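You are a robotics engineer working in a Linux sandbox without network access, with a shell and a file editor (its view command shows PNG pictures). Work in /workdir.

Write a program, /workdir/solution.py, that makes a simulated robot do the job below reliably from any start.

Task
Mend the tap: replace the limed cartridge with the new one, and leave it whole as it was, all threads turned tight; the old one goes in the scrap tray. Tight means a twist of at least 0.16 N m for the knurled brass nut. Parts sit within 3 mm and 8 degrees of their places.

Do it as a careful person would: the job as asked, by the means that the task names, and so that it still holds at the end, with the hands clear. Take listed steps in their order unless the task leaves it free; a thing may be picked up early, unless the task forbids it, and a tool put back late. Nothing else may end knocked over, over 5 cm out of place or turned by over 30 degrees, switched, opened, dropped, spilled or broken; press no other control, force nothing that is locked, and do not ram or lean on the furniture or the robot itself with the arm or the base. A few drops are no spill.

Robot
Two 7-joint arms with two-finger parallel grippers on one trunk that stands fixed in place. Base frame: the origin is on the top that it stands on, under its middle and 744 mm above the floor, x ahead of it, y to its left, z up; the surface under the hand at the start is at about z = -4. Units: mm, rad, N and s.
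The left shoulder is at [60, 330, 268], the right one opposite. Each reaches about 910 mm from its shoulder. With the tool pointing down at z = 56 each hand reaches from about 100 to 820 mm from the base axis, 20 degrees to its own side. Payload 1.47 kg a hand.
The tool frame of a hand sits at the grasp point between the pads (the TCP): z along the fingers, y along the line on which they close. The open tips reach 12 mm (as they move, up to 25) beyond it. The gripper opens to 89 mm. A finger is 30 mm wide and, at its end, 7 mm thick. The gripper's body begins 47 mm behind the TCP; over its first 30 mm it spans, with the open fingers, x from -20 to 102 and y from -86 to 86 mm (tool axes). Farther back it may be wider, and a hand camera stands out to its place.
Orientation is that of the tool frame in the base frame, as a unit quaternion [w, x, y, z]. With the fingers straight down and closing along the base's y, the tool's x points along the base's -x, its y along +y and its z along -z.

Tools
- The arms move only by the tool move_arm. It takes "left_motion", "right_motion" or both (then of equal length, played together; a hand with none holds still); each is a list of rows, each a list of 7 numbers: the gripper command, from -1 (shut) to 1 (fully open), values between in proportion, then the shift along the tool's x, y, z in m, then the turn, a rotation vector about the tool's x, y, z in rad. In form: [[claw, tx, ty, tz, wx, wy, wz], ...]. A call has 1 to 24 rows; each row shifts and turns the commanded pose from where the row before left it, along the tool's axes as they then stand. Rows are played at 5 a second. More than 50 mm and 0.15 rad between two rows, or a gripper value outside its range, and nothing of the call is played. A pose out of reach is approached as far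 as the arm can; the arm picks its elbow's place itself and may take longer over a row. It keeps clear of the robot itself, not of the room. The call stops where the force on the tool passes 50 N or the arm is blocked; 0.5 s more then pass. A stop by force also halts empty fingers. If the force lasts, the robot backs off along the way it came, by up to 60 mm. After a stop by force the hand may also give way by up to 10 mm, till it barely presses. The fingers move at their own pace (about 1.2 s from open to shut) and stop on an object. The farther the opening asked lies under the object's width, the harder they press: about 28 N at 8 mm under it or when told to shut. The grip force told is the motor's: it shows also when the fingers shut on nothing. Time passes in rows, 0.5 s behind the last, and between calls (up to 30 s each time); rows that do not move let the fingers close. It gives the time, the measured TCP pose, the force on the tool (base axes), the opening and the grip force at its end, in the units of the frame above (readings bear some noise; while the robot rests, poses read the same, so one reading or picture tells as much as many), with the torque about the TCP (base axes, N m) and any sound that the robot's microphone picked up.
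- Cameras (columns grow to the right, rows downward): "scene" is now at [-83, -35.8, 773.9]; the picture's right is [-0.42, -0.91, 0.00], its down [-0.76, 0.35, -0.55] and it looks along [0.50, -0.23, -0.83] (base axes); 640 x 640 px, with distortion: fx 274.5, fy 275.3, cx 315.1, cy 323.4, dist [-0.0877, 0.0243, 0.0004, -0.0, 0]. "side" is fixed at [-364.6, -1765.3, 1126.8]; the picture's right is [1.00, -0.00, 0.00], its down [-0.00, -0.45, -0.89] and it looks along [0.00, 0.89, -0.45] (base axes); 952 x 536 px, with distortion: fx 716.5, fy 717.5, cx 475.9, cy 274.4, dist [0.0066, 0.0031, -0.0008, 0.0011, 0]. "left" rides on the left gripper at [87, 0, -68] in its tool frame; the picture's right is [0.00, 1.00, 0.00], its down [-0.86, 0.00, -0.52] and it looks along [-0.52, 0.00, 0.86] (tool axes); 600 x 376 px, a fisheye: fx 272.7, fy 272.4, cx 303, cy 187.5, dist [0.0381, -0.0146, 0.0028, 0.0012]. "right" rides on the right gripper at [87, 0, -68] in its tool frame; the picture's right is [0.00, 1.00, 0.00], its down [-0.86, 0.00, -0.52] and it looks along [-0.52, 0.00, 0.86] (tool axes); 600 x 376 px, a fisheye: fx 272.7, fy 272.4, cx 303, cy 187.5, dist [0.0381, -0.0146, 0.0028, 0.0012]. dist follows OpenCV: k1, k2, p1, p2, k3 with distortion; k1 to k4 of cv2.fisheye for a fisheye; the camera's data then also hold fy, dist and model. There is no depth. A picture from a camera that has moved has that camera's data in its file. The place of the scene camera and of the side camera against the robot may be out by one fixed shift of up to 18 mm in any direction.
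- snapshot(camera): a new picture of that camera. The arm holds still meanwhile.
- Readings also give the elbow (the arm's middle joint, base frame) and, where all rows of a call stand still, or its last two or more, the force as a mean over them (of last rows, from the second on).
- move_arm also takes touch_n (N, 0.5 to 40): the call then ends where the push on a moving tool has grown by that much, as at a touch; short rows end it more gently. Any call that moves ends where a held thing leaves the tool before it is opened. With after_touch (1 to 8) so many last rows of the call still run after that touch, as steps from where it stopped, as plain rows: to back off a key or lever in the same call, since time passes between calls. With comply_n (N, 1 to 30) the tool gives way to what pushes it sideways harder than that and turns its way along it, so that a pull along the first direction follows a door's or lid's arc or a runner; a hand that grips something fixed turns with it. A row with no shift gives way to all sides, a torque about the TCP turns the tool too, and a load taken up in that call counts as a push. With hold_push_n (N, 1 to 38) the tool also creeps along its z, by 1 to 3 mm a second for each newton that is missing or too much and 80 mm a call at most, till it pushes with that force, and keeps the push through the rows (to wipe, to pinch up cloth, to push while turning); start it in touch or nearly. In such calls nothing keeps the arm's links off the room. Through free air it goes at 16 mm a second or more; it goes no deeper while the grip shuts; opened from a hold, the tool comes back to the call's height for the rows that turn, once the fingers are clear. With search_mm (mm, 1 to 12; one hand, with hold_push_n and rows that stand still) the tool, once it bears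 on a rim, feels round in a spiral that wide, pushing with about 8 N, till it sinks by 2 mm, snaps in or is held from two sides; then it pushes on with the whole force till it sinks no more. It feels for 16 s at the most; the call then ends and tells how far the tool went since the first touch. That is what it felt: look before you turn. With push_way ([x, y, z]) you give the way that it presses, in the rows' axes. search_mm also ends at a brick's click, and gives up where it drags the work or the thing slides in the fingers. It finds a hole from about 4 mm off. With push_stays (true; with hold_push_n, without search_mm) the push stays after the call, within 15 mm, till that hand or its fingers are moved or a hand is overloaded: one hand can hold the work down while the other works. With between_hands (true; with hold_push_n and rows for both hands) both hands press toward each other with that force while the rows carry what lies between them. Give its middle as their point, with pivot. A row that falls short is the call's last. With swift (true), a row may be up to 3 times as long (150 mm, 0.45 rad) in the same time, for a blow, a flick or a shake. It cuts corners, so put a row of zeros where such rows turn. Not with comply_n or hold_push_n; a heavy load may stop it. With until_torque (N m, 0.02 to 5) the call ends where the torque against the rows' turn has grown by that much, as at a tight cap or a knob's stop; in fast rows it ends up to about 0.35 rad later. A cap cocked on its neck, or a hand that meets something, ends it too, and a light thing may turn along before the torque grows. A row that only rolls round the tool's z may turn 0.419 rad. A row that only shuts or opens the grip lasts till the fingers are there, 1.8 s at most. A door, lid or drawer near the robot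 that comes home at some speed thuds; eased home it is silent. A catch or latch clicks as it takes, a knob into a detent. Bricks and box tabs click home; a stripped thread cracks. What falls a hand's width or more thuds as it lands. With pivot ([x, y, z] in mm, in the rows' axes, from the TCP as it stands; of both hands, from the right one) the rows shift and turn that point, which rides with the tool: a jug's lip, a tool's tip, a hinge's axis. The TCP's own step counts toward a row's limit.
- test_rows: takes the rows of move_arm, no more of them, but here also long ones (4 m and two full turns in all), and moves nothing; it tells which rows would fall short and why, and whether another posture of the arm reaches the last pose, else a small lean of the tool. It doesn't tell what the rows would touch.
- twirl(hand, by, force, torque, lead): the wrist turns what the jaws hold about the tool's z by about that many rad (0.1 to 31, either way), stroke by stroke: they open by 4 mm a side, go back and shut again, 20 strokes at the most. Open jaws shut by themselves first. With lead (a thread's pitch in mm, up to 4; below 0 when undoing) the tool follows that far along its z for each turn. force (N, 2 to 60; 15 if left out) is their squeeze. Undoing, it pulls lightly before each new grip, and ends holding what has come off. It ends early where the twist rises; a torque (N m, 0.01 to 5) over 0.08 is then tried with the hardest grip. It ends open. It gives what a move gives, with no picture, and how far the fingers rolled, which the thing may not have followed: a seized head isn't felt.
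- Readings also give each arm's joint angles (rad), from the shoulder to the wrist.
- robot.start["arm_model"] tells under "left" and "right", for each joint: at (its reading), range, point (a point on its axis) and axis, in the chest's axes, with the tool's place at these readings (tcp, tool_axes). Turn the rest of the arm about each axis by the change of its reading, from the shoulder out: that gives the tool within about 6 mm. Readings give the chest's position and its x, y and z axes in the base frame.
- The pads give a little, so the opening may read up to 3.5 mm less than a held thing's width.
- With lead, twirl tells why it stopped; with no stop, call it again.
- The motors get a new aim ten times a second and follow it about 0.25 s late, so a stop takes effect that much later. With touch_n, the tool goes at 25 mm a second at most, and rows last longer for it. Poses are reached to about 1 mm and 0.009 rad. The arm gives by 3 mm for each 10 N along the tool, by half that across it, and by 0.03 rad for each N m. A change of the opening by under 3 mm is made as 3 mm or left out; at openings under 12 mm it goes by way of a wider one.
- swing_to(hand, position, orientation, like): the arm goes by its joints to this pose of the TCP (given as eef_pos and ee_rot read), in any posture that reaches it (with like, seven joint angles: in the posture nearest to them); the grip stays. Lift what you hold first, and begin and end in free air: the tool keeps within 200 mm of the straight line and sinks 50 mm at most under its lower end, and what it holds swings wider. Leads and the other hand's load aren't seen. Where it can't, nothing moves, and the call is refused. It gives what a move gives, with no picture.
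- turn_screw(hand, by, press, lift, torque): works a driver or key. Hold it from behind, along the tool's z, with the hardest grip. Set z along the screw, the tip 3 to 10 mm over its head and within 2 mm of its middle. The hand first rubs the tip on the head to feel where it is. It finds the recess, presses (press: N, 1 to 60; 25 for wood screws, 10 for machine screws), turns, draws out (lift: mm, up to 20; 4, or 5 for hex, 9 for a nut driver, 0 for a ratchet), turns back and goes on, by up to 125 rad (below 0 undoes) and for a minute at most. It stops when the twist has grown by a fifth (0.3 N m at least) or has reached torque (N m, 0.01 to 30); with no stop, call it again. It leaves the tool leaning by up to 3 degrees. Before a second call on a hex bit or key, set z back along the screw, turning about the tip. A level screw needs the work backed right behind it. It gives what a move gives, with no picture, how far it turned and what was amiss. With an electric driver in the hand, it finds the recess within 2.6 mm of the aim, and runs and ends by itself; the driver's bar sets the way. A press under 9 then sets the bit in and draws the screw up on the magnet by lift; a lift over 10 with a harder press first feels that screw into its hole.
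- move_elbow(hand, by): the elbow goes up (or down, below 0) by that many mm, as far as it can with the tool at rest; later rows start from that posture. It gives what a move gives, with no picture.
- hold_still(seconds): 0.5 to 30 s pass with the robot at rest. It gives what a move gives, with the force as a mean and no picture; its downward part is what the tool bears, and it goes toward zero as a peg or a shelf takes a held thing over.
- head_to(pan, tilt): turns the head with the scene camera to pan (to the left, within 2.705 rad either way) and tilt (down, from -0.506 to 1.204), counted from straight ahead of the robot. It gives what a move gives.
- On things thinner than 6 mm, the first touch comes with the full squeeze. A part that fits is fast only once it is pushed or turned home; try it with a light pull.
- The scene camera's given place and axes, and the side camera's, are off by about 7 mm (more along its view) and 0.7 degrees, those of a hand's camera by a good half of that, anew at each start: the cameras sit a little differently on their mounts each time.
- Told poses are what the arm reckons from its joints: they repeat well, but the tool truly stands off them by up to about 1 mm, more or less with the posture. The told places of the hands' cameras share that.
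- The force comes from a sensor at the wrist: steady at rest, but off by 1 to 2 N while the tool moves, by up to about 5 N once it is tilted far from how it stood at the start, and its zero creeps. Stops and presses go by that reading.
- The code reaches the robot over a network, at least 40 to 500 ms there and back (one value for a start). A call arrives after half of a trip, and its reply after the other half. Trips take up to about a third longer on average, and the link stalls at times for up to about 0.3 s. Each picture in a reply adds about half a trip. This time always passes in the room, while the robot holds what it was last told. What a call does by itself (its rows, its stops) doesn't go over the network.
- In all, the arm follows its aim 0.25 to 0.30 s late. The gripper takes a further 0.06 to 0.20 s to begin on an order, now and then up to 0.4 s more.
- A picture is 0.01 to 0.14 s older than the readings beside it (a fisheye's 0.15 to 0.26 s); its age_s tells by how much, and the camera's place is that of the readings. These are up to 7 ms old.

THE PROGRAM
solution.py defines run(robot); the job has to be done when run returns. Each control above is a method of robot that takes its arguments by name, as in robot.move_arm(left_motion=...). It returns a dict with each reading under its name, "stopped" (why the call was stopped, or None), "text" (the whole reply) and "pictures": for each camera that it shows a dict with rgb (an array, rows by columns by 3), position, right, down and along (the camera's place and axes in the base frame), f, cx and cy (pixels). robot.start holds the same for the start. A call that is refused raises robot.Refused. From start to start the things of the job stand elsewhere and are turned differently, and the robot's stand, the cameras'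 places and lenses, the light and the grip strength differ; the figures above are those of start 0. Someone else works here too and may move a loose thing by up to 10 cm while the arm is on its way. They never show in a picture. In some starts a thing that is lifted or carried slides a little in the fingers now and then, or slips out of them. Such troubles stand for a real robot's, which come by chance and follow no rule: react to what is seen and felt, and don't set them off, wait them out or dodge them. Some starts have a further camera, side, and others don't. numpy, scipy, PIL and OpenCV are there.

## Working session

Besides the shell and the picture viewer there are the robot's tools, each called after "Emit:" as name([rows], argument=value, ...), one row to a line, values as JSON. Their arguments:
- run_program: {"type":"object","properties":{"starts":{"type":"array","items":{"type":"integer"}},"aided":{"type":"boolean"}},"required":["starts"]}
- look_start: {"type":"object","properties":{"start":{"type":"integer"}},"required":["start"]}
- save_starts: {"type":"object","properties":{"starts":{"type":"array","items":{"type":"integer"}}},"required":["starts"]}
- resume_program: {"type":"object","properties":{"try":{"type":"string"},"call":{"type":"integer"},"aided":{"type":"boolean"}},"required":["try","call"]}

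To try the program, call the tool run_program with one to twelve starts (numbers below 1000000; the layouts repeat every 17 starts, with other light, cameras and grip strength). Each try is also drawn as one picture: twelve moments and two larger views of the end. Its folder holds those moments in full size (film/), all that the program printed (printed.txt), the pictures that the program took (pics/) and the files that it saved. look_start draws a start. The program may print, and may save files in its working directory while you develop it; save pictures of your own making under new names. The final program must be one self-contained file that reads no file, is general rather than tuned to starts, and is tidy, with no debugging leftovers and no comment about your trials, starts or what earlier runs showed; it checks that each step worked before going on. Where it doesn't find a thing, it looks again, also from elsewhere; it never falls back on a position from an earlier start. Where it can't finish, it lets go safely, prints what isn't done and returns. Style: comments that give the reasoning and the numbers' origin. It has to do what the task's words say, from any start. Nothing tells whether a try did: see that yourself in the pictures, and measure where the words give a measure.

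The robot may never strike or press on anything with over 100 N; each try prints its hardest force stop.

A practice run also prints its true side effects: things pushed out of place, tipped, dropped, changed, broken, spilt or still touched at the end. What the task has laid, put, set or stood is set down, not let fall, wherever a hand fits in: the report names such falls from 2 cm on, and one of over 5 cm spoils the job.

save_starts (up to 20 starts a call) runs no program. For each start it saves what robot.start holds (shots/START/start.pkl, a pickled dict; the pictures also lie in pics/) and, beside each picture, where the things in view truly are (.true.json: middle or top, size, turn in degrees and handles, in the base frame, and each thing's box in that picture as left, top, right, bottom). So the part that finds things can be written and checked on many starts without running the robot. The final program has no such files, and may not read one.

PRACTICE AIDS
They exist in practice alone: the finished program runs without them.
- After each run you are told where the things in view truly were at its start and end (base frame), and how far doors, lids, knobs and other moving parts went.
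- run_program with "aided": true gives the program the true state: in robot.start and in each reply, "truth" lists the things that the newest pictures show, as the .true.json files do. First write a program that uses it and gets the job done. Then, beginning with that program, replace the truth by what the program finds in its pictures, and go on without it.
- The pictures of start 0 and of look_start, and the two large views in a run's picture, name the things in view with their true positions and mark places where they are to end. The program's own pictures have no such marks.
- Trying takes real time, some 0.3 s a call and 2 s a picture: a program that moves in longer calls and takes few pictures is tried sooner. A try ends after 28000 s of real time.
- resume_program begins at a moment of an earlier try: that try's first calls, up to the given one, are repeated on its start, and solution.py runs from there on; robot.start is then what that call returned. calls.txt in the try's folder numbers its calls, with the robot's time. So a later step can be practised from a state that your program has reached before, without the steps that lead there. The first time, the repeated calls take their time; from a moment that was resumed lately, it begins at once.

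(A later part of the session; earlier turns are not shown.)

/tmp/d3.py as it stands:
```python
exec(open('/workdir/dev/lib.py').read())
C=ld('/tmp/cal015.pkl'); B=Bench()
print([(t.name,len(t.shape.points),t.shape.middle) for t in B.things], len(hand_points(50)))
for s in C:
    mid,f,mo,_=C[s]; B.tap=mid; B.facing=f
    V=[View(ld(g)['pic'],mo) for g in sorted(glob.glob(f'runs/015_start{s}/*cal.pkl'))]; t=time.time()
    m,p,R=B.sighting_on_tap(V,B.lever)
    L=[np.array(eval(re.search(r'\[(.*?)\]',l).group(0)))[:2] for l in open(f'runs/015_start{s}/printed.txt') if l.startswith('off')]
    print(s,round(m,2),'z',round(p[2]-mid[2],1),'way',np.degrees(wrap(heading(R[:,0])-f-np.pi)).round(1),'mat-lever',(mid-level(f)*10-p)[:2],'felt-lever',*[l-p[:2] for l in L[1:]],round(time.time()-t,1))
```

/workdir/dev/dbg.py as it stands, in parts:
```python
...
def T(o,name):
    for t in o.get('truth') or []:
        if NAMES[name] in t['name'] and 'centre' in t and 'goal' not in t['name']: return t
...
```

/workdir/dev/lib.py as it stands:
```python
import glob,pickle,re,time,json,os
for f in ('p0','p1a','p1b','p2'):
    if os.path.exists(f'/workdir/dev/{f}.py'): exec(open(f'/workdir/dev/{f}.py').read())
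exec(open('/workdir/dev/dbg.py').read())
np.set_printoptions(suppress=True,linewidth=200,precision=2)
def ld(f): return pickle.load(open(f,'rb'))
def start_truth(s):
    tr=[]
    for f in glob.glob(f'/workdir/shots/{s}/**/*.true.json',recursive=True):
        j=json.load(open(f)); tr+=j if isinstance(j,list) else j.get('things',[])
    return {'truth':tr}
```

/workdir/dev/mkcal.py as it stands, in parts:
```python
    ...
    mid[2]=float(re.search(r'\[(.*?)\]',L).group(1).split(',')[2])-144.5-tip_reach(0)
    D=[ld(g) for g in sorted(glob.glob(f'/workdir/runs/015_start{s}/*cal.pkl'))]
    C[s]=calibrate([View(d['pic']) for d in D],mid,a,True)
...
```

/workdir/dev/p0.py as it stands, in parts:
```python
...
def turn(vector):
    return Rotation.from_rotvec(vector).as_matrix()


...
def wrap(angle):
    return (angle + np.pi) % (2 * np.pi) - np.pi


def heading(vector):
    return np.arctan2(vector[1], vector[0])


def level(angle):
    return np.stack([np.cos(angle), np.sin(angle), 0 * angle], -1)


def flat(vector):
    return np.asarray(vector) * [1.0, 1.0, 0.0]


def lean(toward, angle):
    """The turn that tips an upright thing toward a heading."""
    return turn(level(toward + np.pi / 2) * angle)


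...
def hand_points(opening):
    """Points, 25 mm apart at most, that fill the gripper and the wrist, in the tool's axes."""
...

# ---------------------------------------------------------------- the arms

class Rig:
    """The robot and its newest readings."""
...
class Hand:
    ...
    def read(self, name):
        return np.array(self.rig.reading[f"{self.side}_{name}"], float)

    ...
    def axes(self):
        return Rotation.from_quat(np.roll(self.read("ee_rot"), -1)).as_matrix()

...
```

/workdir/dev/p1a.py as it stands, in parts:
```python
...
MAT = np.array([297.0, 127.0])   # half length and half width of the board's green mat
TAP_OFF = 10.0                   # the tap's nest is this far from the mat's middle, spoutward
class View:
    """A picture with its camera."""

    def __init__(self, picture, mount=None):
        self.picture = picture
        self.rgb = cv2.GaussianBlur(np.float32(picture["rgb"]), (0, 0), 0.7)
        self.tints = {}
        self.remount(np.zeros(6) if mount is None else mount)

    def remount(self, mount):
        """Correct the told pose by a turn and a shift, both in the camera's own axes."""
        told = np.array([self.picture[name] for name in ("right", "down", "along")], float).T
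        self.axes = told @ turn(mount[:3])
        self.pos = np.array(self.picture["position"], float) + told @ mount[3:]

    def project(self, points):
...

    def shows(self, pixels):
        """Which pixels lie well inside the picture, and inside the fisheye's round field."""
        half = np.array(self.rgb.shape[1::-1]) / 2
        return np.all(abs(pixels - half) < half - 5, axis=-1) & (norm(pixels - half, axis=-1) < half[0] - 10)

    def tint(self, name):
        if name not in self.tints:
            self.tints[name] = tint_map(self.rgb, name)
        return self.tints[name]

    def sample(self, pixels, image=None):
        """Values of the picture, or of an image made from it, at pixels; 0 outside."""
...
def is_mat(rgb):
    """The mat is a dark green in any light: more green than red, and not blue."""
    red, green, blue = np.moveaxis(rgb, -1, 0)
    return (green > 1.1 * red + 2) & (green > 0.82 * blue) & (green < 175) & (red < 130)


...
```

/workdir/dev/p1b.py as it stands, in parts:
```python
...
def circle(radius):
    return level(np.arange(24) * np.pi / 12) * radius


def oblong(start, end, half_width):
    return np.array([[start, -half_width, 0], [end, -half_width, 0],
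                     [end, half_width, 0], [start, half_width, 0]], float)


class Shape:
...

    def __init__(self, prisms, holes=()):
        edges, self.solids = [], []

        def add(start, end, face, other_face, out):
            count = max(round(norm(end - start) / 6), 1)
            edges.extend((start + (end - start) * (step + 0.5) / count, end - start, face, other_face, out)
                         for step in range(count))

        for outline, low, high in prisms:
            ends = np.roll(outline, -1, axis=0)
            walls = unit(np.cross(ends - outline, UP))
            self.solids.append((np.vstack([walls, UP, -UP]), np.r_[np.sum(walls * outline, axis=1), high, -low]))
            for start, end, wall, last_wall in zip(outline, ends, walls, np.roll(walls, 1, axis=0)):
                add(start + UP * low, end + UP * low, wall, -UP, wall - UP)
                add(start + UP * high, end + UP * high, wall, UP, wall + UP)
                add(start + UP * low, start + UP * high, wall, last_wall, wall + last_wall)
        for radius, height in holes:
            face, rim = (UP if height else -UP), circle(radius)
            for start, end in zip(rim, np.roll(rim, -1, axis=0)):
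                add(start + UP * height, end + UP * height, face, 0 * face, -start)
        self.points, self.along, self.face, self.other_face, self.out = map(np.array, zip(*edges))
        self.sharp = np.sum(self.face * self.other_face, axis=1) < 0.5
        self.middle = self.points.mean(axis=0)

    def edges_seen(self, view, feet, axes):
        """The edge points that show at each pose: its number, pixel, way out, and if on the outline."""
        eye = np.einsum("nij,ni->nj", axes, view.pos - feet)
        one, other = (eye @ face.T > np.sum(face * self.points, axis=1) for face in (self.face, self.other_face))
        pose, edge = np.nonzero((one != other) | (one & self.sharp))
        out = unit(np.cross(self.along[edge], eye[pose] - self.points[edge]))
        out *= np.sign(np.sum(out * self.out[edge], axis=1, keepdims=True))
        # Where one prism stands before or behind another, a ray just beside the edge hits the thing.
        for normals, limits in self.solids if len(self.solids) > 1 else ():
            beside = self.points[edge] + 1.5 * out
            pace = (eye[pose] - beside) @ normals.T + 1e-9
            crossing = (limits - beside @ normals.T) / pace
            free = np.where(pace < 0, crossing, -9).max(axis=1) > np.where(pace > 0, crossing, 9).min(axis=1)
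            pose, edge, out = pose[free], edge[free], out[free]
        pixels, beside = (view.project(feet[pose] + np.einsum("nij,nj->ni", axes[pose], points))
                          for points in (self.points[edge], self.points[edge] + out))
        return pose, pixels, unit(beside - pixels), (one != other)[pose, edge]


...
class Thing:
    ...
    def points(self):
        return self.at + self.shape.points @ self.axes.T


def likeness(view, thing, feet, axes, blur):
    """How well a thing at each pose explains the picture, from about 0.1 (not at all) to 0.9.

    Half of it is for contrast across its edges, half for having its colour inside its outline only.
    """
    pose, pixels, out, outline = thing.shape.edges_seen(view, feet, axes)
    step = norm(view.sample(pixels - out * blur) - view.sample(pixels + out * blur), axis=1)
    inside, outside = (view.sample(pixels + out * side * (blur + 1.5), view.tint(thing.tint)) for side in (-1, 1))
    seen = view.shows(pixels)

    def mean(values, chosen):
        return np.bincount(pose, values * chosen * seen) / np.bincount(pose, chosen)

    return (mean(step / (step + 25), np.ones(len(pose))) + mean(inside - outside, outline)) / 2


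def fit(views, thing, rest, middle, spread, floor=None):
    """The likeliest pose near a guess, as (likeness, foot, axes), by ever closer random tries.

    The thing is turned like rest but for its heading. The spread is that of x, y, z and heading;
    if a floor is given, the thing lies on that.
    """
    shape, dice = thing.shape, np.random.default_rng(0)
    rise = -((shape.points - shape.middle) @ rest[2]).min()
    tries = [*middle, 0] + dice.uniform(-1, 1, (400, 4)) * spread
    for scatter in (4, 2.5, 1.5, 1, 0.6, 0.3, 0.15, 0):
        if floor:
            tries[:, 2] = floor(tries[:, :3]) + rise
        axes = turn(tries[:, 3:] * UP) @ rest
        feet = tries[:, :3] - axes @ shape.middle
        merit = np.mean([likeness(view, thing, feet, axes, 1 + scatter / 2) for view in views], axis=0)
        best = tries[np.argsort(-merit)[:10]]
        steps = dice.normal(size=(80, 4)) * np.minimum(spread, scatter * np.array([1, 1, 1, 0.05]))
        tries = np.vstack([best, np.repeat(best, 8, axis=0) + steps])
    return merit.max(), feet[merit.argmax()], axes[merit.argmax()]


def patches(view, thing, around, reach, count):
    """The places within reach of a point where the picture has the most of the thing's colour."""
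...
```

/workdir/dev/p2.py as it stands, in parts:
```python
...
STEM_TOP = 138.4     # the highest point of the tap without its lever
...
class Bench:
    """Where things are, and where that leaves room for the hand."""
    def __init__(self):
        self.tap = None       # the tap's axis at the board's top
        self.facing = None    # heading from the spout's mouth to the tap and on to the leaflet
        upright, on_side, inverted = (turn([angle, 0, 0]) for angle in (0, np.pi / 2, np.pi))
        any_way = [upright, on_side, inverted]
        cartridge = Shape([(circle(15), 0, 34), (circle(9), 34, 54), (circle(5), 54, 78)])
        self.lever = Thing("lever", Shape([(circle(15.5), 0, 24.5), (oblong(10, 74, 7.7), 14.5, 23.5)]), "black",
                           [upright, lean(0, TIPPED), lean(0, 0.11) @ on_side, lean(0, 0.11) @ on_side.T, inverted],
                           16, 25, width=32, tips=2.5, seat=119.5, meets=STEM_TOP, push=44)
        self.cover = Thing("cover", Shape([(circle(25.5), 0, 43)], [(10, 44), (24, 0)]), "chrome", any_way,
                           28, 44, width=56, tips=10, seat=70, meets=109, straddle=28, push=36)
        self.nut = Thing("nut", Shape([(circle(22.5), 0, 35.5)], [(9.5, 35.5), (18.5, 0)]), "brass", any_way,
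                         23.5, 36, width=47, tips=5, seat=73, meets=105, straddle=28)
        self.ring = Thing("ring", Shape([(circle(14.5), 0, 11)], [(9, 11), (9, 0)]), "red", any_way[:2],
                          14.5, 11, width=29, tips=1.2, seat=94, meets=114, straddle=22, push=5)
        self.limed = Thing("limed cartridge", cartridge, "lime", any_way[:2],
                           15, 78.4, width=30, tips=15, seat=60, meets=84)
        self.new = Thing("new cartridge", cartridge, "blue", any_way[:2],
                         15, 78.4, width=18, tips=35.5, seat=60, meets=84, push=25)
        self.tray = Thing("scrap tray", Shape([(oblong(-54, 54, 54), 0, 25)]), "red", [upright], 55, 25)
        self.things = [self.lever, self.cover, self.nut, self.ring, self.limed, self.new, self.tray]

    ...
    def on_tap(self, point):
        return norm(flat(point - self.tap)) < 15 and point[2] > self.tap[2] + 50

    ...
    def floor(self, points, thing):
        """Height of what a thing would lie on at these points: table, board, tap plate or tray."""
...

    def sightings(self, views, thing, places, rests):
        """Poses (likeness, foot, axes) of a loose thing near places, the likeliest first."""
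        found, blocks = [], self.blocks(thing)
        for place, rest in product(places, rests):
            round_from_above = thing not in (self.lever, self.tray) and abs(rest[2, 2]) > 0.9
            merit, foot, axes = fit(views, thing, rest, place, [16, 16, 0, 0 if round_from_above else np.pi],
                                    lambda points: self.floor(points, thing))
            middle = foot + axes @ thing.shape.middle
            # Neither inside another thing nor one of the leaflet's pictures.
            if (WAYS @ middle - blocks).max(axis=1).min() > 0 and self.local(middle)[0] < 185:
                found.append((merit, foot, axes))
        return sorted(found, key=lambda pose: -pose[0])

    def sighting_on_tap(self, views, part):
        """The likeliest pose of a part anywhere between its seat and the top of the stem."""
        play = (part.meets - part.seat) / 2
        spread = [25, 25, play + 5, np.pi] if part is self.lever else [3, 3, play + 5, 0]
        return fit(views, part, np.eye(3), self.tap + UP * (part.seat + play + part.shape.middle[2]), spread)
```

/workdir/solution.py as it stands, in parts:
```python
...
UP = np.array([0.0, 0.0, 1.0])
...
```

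```bash
cd /workdir; python - <<'E'
s=open('/workdir/dev/p1b.py').read()
s=s.replace("self.middle = self.points.mean(axis=0)","self.middle = UP * self.points[:, 2].max() / 2")
s=s.replace("for scatter in (4, 2.5, 1.5, 1, 0.6, 0.3, 0.15, 0):","for scatter in (5, 4, 3, 2.2, 1.5, 1, 0.6, 0.4, 0.2, 0):")
s=s.replace("scatter * np.array([1, 1, 1, 0.05]))","[scatter] * 3 + [0.08 * scatter ** 2])")
s=s.replace("size=(80, 4)","size=(100, 4)").replace("np.repeat(best, 8,","np.repeat(best, 10,")
s=s.replace("1 + scatter / 2)","1 + 0.4 * scatter)")
open('/workdir/dev/p1b.py','w').write(s)
E
cat > /tmp/d4.py <<'E'
import sys
exec(open('/workdir/dev/lib.py').read())
C=ld('/tmp/cal015.pkl'); R=[]
for s in map(int,sys.argv[2:]):
    B=Bench(); mid,f,mo,_=C[s]; B.tap=mid-level(f)*10; B.facing=f
    for g in sorted(glob.glob(f'runs/015_start{s}/*.pkl')):
        d=ld(g)
        for th in B.things:
            t=T(d,th.name.replace('scrap ',''))
            if t:
                th.axes=turn(UP*np.radians(t['yaw']-90)); th.at=np.array(t['centre'])-UP*th.height/2
                if th is B.lever:
                    th.axes=th.axes@lean(0,np.radians(t['tilt'])); th.at=np.array(t['centre'])-th.axes@[29.5,0,12.5]
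        if not re.search('cal|find|tray|after|held_(nut|lever)',g): continue
        v=View(d['pic'],mo)
        for th in B.things:
            if th.at is None: continue
            t0=time.time()
            S=B.sightings([v],th,list(patches(v,th,flat(d['p'])+UP*(mid[2]+min(th.height,36)*.7),250,4)),th.rests)
            ot=B.sighting_on_tap([v],th) if th is not B.tray else (0,th.at)
            vis=v.shows(v.project(th.points)).all() and (v.project(th.points)[:,1].max()<235 )
            loose=th.at[2]<mid[2]+15
            good=[x for x in S if norm(x[1]-th.at)<5 and x[2][2,2]>.9 and (th is not B.lever or abs(wrap(heading(x[2][:,0])-th.way))<.15)]
            near=[x for x in S if norm(x[1]+x[2]@th.shape.middle-th.middle)<25 and not any(x is y for y in good)]
            far=[x for x in S if norm(x[1]+x[2]@th.shape.middle-th.middle)>=25]
            R.append(dict(s=s,g=g,n=th.name,vis=vis,loose=loose,dist=norm(th.at-v.pos),good=good[:1],near=near[:1],far=far[:1],ot=ot,ontap=B.on_tap(th.at) and th.at[2]<mid[2]+th.meets,at=th.at,t=time.time()-t0))
pickle.dump(R,open(sys.argv[1],'wb'))
E
export OMP_NUM_THREADS=1 OPENBLAS_NUM_THREADS=1; python /tmp/d3.py | cut -c1-60 | tail -12; (timeout 560 python /tmp/d4.py /tmp/r1.pkl 3 7 10 & timeout 560 python /tmp/d4.py /tmp/r2.pkl 5 8 15; wait)
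cat > /tmp/d5.py <<'E'
exec(open('/workdir/dev/lib.py').read())
R=ld('/tmp/r1.pkl')+ld('/tmp/r2.pkl'); m=lambda x:x[0][0] if x else 0
q=lambda x,p:np.percentile(x or [0],p)
for n in sorted({r['n'] for r in R}):
    X=[r for r in R if r['n']==n]; V=[r for r in X if r['vis'] and r['loose']]
    print(n,'t',round(np.mean([r['t'] for r in X]),1),len(V),'true',q([m(r['good']) for r in V],[0,10,25,50]),'far',q([m(r['far']) for r in X],[50,90,100]),'good-near',q([m(r['good'])-m(r['near']) for r in V if r['good']],[0,10,50]),'tap false',q([r['ot'][0] for r in X if not r['ontap']],[50,90,100]),'tap true',np.array([r['ot'][0] for r in X if 'after_'+n.split()[0] in r['g']]))
E
python /tmp/d5.py
```

```text
1 0.47 z 115.3 way -0.7 mat-lever [-3.72  0.8 ] felt-lever [
3 0.54 z 118.9 way -0.3 mat-lever [0.52 0.32] felt-lever [ 0
4 0.61 z 119.2 way 0.2 mat-lever [ 0.54 -0.13] felt-lever [ 
5 0.6 z 118.4 way 0.4 mat-lever [ 0.65 -0.5 ] felt-lever [-1
6 0.56 z 119.3 way -0.4 mat-lever [0.94 0.49] felt-lever [-0
7 0.6 z 118.9 way 0.4 mat-lever [0.74 0.05] felt-lever [-0.3
8 0.56 z 117.7 way 0.3 mat-lever [0.26 0.42] felt-lever [-0.
9 0.56 z 118.7 way 0.8 mat-lever [0.75 0.05] felt-lever [-1.
10 0.55 z 118.3 way 0.6 mat-lever [-0.19 -0.01] felt-lever [
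13 0.52 z 118.8 way 0.3 mat-lever [0.3  0.42] felt-lever [1.
14 0.57 z 119.9 way -1.1 mat-lever [-0.19  0.15] felt-lever 
15 0.38 z 123.0 way 3.3 mat-lever [-3.82 -1.18] felt-lever [
cover t 0.5 18 true [0.  0.  0.  0.6] far [0.36 0.45 0.59] good-near [0.14 0.19 0.25] tap false [0.27 0.33 0.37] tap true [0.55 0.59 0.4  0.51 0.35 0.51]
lever t 1.7 16 true [0.61 0.62 0.63 0.67] far [0.49 0.65 0.7 ] good-near [-0.    0.02  0.05] tap false [0.28 0.34 0.44] tap true [0.71 0.43 0.7  0.7  0.64]
limed cartridge t 1.4 10 true [0.   0.   0.43 0.52] far [0.43 0.56 0.66] good-near [0.42 0.45 0.57] tap false [0.3  0.4  0.45] tap true []
new cartridge t 0.6 27 true [0.   0.44 0.52 0.56] far [0.25 0.44 0.67] good-near [0.05 0.15 0.55] tap false [0.22 0.25 0.28] tap true [0.51 0.51 0.51 0.51 0.51 0.47]
nut t 0.5 11 true [0.   0.49 0.53 0.66] far [0.39 0.48 0.62] good-near [-0.03  0.05  0.22] tap false [0.3  0.34 0.37] tap true [0.64 0.63 0.49 0.61 0.59 0.64]
ring t 0.3 14 true [0.   0.59 0.67 0.72] far [0.31 0.47 0.57] good-near [0.08 0.09 0.15] tap false [0.24 0.27 0.28] tap true [0.56 0.65 0.6  0.57 0.62 0.64]
scrap tray t 0.2 35 true [0.   0.   0.75 0.76] far [0.27 0.34 0.41] good-near [0.7  0.75 0.78] tap false [0. 0. 0.] tap true []
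```

```bash
cd /workdir; cat >> dev/lib.py <<'E'
def draw(v,th,foot,axes,text='',half=50,sc=1.6):
    _,px,out,ol=th.shape.edges_seen(v,foot[None],axes[None]); c=np.int32(np.clip(px.mean(0),half,[600-half,376-half]))-half
    i=cv2.resize(np.ascontiguousarray(v.picture['rgb'][c[1]:c[1]+2*half,c[0]:c[0]+2*half,::-1]),None,fx=sc,fy=sc,interpolation=cv2.INTER_CUBIC)
    for p,o in zip(px,ol): cv2.circle(i,tuple(np.int32((p-c+.5)*sc)),0,(0,255,255) if o else (255,255,0),-1)
    i=np.ascontiguousarray(i[::-1,::-1]); cv2.putText(i,text,(2,11),0,0.4,(255,0,255),1); return i
def sheet(ims,cols,out='/tmp/a.png'):
    while len(ims)%cols: ims.append(ims[0]*0)
    cv2.imwrite(out,np.vstack([np.hstack(ims[r:r+cols]) for r in range(0,len(ims),cols)]))
E
cat > /tmp/d6.py <<'E'
exec(open('/workdir/dev/lib.py').read())
C=ld('/tmp/cal015.pkl'); R=ld('/tmp/r1.pkl')+ld('/tmp/r2.pkl'); ims=[]
for th in Bench().things[:6]:
    X=sorted([r for r in R if r['n']==th.name and r['far']],key=lambda r:-r['far'][0][0])
    for r in (X[:4]+X[4::3]+X)[:10]:
        ims.append(draw(View(ld(r['g'])['pic'],C[r['s']][2]),th,*r['far'][0][1:],f"{th.name[:5]} {r['far'][0][0]:.2f}"))
sheet(ims,10)
E
python /tmp/d6.py
```

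```text
(no output)
```

View /tmp/a.png

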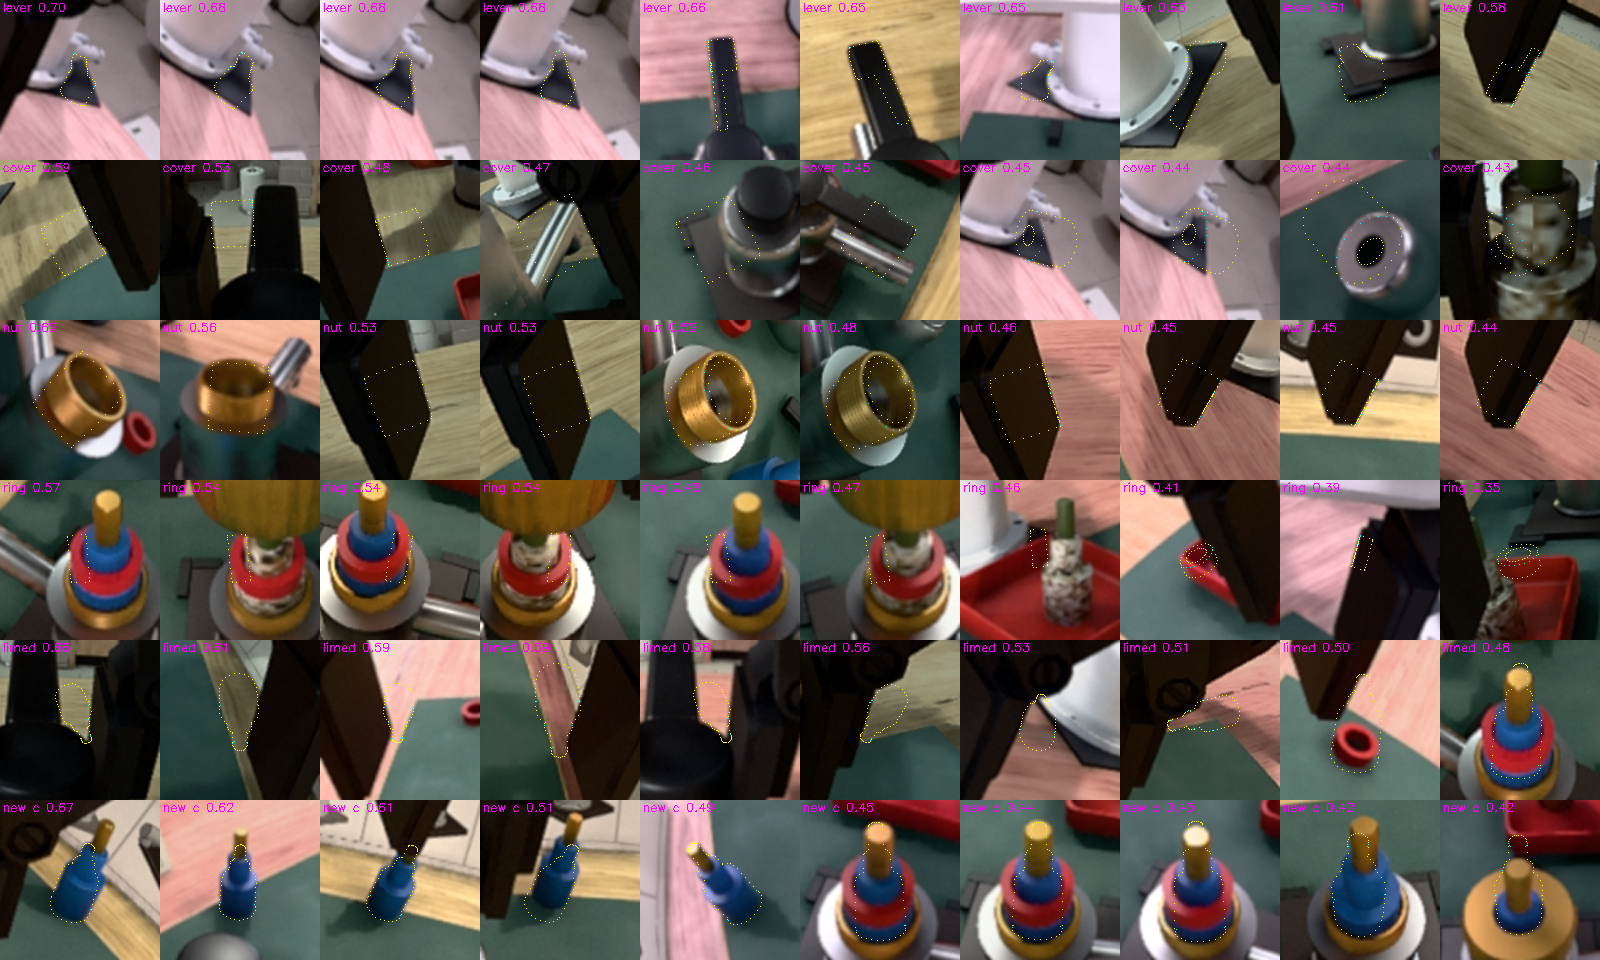

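```bash
cd /workdir; python - <<'E'
s=open('dev/p1a.py').read()
s=s.replace('''    """A picture with its camera."""

    def __init__(self, picture, mount=None):
        self.picture = picture
''','''    """A picture with its camera, and the solids in front that hide part of it."""

    def __init__(self, picture, mount=np.zeros(6), in_front=()):
        self.picture, self.in_front = picture, in_front
''')
s=s.replace("""        self.remount(np.zeros(6) if mount is None else mount)
""","""        self.remount(mount)
        self.hide([])
""")
a=s.index("    def shows("); b=s.index("    def tint(")
s=s[:a]+'''    def hide(self, solids):
        """Mark what can't be seen: outside the round field, behind the hand and behind these."""
        rows, columns = self.rgb.shape[:2]
        field = cv2.circle(np.zeros((rows, columns), np.float32), (columns // 2, rows // 2), columns // 2, 1, -1)
        for points in (*self.in_front, *solids):
            cv2.fillConvexPoly(field, cv2.convexHull(np.int32(self.project(points))), 0)
        self.field = cv2.erode(field, np.ones((9, 9)), borderValue=0)

    def shows(self, pixels):
        return self.sample(pixels, self.field) > 0.5

'''+s[b:]
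open('dev/p1a.py','w').write(s)

s=open('dev/p1b.py').read()
a=s.index("def likeness")
s=s[:a]+'''def likeness(views, thing, feet, axes, blur=1.0):
    """How well a thing at each pose explains the pictures: about 0.1 where it isn't, 0.6 where it is.

    Half is for contrast across its edges, half for its colour being inside its outline and not outside.
    """
    sums = np.zeros((2, 3, len(feet)))
    for view in views:
        pose, pixels, out, outline = thing.shape.edges_seen(view, feet, axes)
        step = norm(view.sample(pixels - out * blur) - view.sample(pixels + out * blur), axis=1)
        inside, outside = (view.sample(pixels + out * side * (blur + 1.5), view.tint(thing.tint))
                           for side in (-1, 1))
        seen = view.shows(pixels)
        sums += [[np.bincount(pose, weights, len(feet)) for weights in (value * edges * seen, edges * seen, edges)]
                 for value, edges in ((step / (step + 25), np.ones(len(pose))), (inside - outside, outline))]
    # Hidden edges don't count against a pose so long as half of them show.
    return np.mean(sums[:, 0] / np.maximum(sums[:, 1], 0.5 * sums[:, 2]), axis=0)


def fit(views, thing, rest, middle, spread, floor=None):
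    """The likeliest pose near a guess, as (likeness, foot, axes), by ever closer random tries.

    The thing is turned like rest but for its heading. The spread is that of x, y, z and heading;
    if a floor is given, the thing lies on that.
    """
    shape, dice = thing.shape, np.random.default_rng(0)
    rise = -((shape.points - shape.middle) @ rest[2]).min()
    brood = 5 * 2 ** (np.count_nonzero(spread) - 2)
    tries = [*middle, 0] + dice.uniform(-1, 1, (40 * brood, 4)) * spread
    for scatter in (5, 4, 3, 2.2, 1.5, 1, 0.6, 0.4, 0.2, 0):
        if floor:
            tries[:, 2] = floor(tries[:, :3], thing) + rise
        axes = turn(tries[:, 3:] * UP) @ rest
        feet = tries[:, :3] - axes @ shape.middle
        merit = likeness(views, thing, feet, axes, 1 + 0.4 * scatter)
        best = tries[np.argsort(-merit)[:10]]
        steps = dice.normal(size=(10 * brood, 4)) * np.minimum(spread, [scatter] * 3 + [0.08 * scatter ** 2])
        # Half of the tries keep their heading, so that a good one isn't lost while the place is sought.
        steps[::2, 3] *= 0.1
        tries = np.vstack([best, np.repeat(best, brood, axis=0) + steps])
    return merit.max(), feet[merit.argmax()], axes[merit.argmax()]


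def patches(views, thing, around, count=6):
    """The places within 280 mm of a point where the pictures agree best on the thing's colour."""
    cell = 4.0
    ticks = np.arange(-70, 71) * cell
    grid = around + UP * thing.radius + ticks[:, None, None] * [1, 0, 0] + ticks[:, None] * [0, 1, 0]
    seen = [view.shows(view.project(grid)) for view in views]
    colour = [view.sample(view.project(grid), view.tint(thing.tint)) for view in views]
    colour = np.sum(np.multiply(colour, seen), axis=0) / np.maximum(np.sum(seen, axis=0), len(views) / 2)
    size = int(2 * thing.radius / cell) | 1
    merit = cv2.blur(colour, (size, size)) - cv2.blur(colour, (2 * size + 1, 2 * size + 1))
    for _ in range(count):
        if merit.max() > 0.05:
            place = grid[np.unravel_index(merit.argmax(), merit.shape)]
            merit[norm(grid - place, axis=2) < thing.radius + 15] = 0
            yield place


'''
s=s.replace("UP * thing.radius + ticks","UP * 0.7 * min(thing.height, 2 * thing.radius) + ticks")
s=s.replace("(one != other)[pose, edge]\n","(one != other)[pose, edge] & self.tinted[edge]\n")
s=s.replace("def __init__(self, prisms, holes=()):","def __init__(self, prisms, holes=(), tinted_to=np.inf):")
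s=s.replace("        self.middle = UP","        self.tinted = self.points[:, 2] <= tinted_to\n        self.middle = UP")
open('dev/p1b.py','w').write(s)

s=open('dev/p2.py').read()
s=s.replace("(circle(5), 54, 78)])","(circle(5), 54, 78)], tinted_to=54)")
s=s.replace("""        upright, on_side""","""        self.bare = []        # views from before any part came off the tap
        upright, on_side""",1)
a=s.index("    def sightings")
s=s[:a]+'''    def tap_solids(self):
        return [self.place(np.vstack([outline + UP * low, outline + UP * high])) for outline, low, high
                in ((circle(28), 8, 114), (circle(6), 114, STEM_TOP), (oblong(-100, 0, 11), 30, 60))]

    def spot(self, views, thing, rest, place, reach=16.0, swing=np.pi):
        """The likeliest pose (likeness, foot, axes) of a loose thing that lies so near a place."""
        for view in views:
            view.hide(self.tap_solids())
        round_from_above = thing not in (self.lever, self.tray) and abs(rest[2, 2]) > 0.9
        return fit(views, thing, rest, place, [reach, reach, 0, 0 if round_from_above else swing], self.floor)

    def spot_on_tap(self, views, part, reach=3.0):
        """The likeliest pose of a part on the tap, at any height at which it may rest there."""
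        for view in views:
            view.hide([])
        play = (part.meets - part.seat) / 2
        return fit(views, part, np.eye(3), self.tap + UP * (part.seat + play) + part.shape.middle,
                   [reach, reach, play + 5, np.pi if part is self.lever else 0])

    def sightings(self, views, thing, around):
        """Poses that a thing may have, anywhere in the views, the likeliest first."""
        found = [] if thing is self.tray else [self.spot_on_tap(views, thing)]
        for view in views + self.bare:
            view.hide(self.tap_solids())
        for place, rest in product(patches(views, thing, flat(around) + UP * self.tap[2]), thing.rests):
            merit, foot, axes = self.spot(views, thing, rest, place)
            # What looked the same before the part came off is something else, and so are the
            # leaflet's drawings.
            old = 0 if thing in (self.new, self.tray) else likeness(self.bare, thing, foot[None], axes[None])[0]
            if self.local(foot)[0] < 200:
                found.append((merit - max(old - 0.2, 0), foot, axes))
        return sorted(found, key=lambda pose: -pose[0])

    def as_known(self, view, points):
        """Whether the mat is still bare under those of the points that hang low over it."""
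        view.hide(self.tap_solids() + [thing.points for thing in self.things if thing.at is not None])
        local = self.local(points)
        local = local[(local[:, 2] < 80) & (abs(local[:, 0] - TAP_OFF) < MAT[1] - 6) & (abs(local[:, 1]) < 240)
                      & (abs(local[:, :2]).max(axis=1) > 70)]
        pixels = view.project(self.place(flat(local)))
        return np.sum(view.shows(pixels) & ~is_mat(view.sample(pixels))) < 4


'''
open('dev/p2.py','w').write(s)
E
cat > /tmp/d7.py <<'E'
exec(open('/workdir/dev/lib.py').read())
C=ld('/tmp/cal015.pkl')
for s in C:
    B=Bench(); mid,f,mo,_=C[s]; B.tap=mid; B.facing=f; D=[ld(g) for g in sorted(glob.glob(f'runs/015_start{s}/*cal.pkl'))]
    B.bare=V=[mkview(d,mo) for d in D]; t=time.time()
    m,p,R=B.spot_on_tap(V,B.lever,15); B.tap=flat(p)+UP*mid[2]; m2,p,R=B.spot_on_tap(V,B.lever)
    x=f"{s} {m:.2f} {m2:.2f} z {p[2]-mid[2]:.1f} way {np.degrees(wrap(heading(R[:,0])-f-np.pi)):.1f} {(mid-level(f)*10-p)[:2]}"
    for th in (B.tray,B.new):
        S=B.sightings(V,th,B.tap); c=next(T(d,th.name.replace('scrap ','')) for d in D if T(d,th.name.replace('scrap ','')))['centre']
        x+=f" | {np.array([q[0] for q in S[:3]])} {(S[0][1]-c)[:2]} up {S[0][2][2,2]:.0f}"
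    print(x,round(time.time()-t,1))
sheet([np.uint8(v.picture['rgb'][:,:,::-1]*(0.5+.5*v.field[...,None])+[90,0,0]*(1-v.field[...,None]))[::-2,::-2] for v in V],4)
E
cat >> dev/lib.py <<'E'
def mkview(d,mo): return View(d['pic'],mo,[d['p']+q@d['R'].T for q in finger_points(d['w'])])
E
python - <<'E'
s=open('/workdir/dev/p0.py').read()
s=s.replace('''

# ---------------------------------------------------------------- the arms''','''

def finger_points(opening):
    """Those of hand_points() that the hand's own camera sees, for each finger."""
    return [side[(side[:, 2] >= -47) & (side[:, 0] < 20)] for side in np.split(hand_points(opening), 2)]


# ---------------------------------------------------------------- the arms''')
open('/workdir/dev/p0.py','w').write(s)
E
python /tmp/d7.py
```

```text
1 0.59 0.58 z 118.5 way 0.1 [0.59 0.03] | [0.81 0.37 0.29] [1.   0.06] up 1 | [0.73 0.73 0.57] [-0.99  0.85] up 1 7.6
3 0.55 0.55 z 119.1 way 0.2 [0.27 0.21] | [0.78 0.33 0.31] [ 1.04 -0.39] up 1 | [0.7  0.34 0.15] [-0.38 -0.53] up 1 3.8
4 0.61 0.61 z 119.2 way 0.1 [0.37 0.04] | [0.8  0.37 0.3 ] [-0.35 -0.04] up 1 | [0.72 0.34 0.19] [-0.55  0.69] up 1 3.6
5 0.60 0.60 z 118.8 way 0.2 [ 0.64 -0.41] | [0.79 0.34 0.31] [ 0.58 -0.6 ] up 1 | [0.66 0.66 0.49] [-1.12  0.32] up 1 7.4
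6 0.56 0.56 z 119.3 way 0.1 [0.79 0.62] | [0.78 0.36 0.35] [-0.35 -0.77] up 1 | [0.72 0.38 0.17] [1.05 0.13] up 1 3.9
7 0.61 0.60 z 118.6 way 0.4 [0.7  0.46] | [0.78 0.34 0.31] [ 0.06 -3.03] up 1 | [0.65 0.4  0.18] [ 1.38 -2.34] up 1 4.0
8 0.57 0.57 z 118.4 way 0.3 [0.21 0.45] | [0.78 0.34 0.33] [-1.37  0.38] up 1 | [0.6  0.6  0.53] [-1.93 -0.65] up 1 8.3
9 0.56 0.56 z 118.5 way 0.8 [0.73 0.09] | [0.72 0.33 0.3 ] [ 1.25 -0.49] up 1 | [0.74 0.52 0.17] [ 0.54 -0.28] up 1 3.9
10 0.55 0.55 z 118.0 way 0.4 [-0.37  0.2 ] | [0.77 0.35 0.33] [-2.48  0.34] up 1 | [0.72 0.31 0.31] [-0.8  -1.33] up 1 8.6
13 0.53 0.53 z 118.3 way -0.1 [-0.41  0.79] | [0.79 0.32 0.31] [0.29 1.41] up 1 | [0.56 0.31 0.26] [0.55 0.37] up 1 5.7
14 0.58 0.58 z 119.7 way -0.5 [-0.42 -0.41] | [0.78 0.33 0.32] [-0.12 -0.56] up 1 | [0.7  0.7  0.49] [-0.29 -0.55] up 1 4.7
15 0.55 0.55 z 119.1 way 0.5 [ 0.17 -0.44] | [0.79 0.32 0.32] [0.19 0.32] up 1 | [0.7  0.3  0.17] [ 0.82 -1.36] up 1 3.7
```

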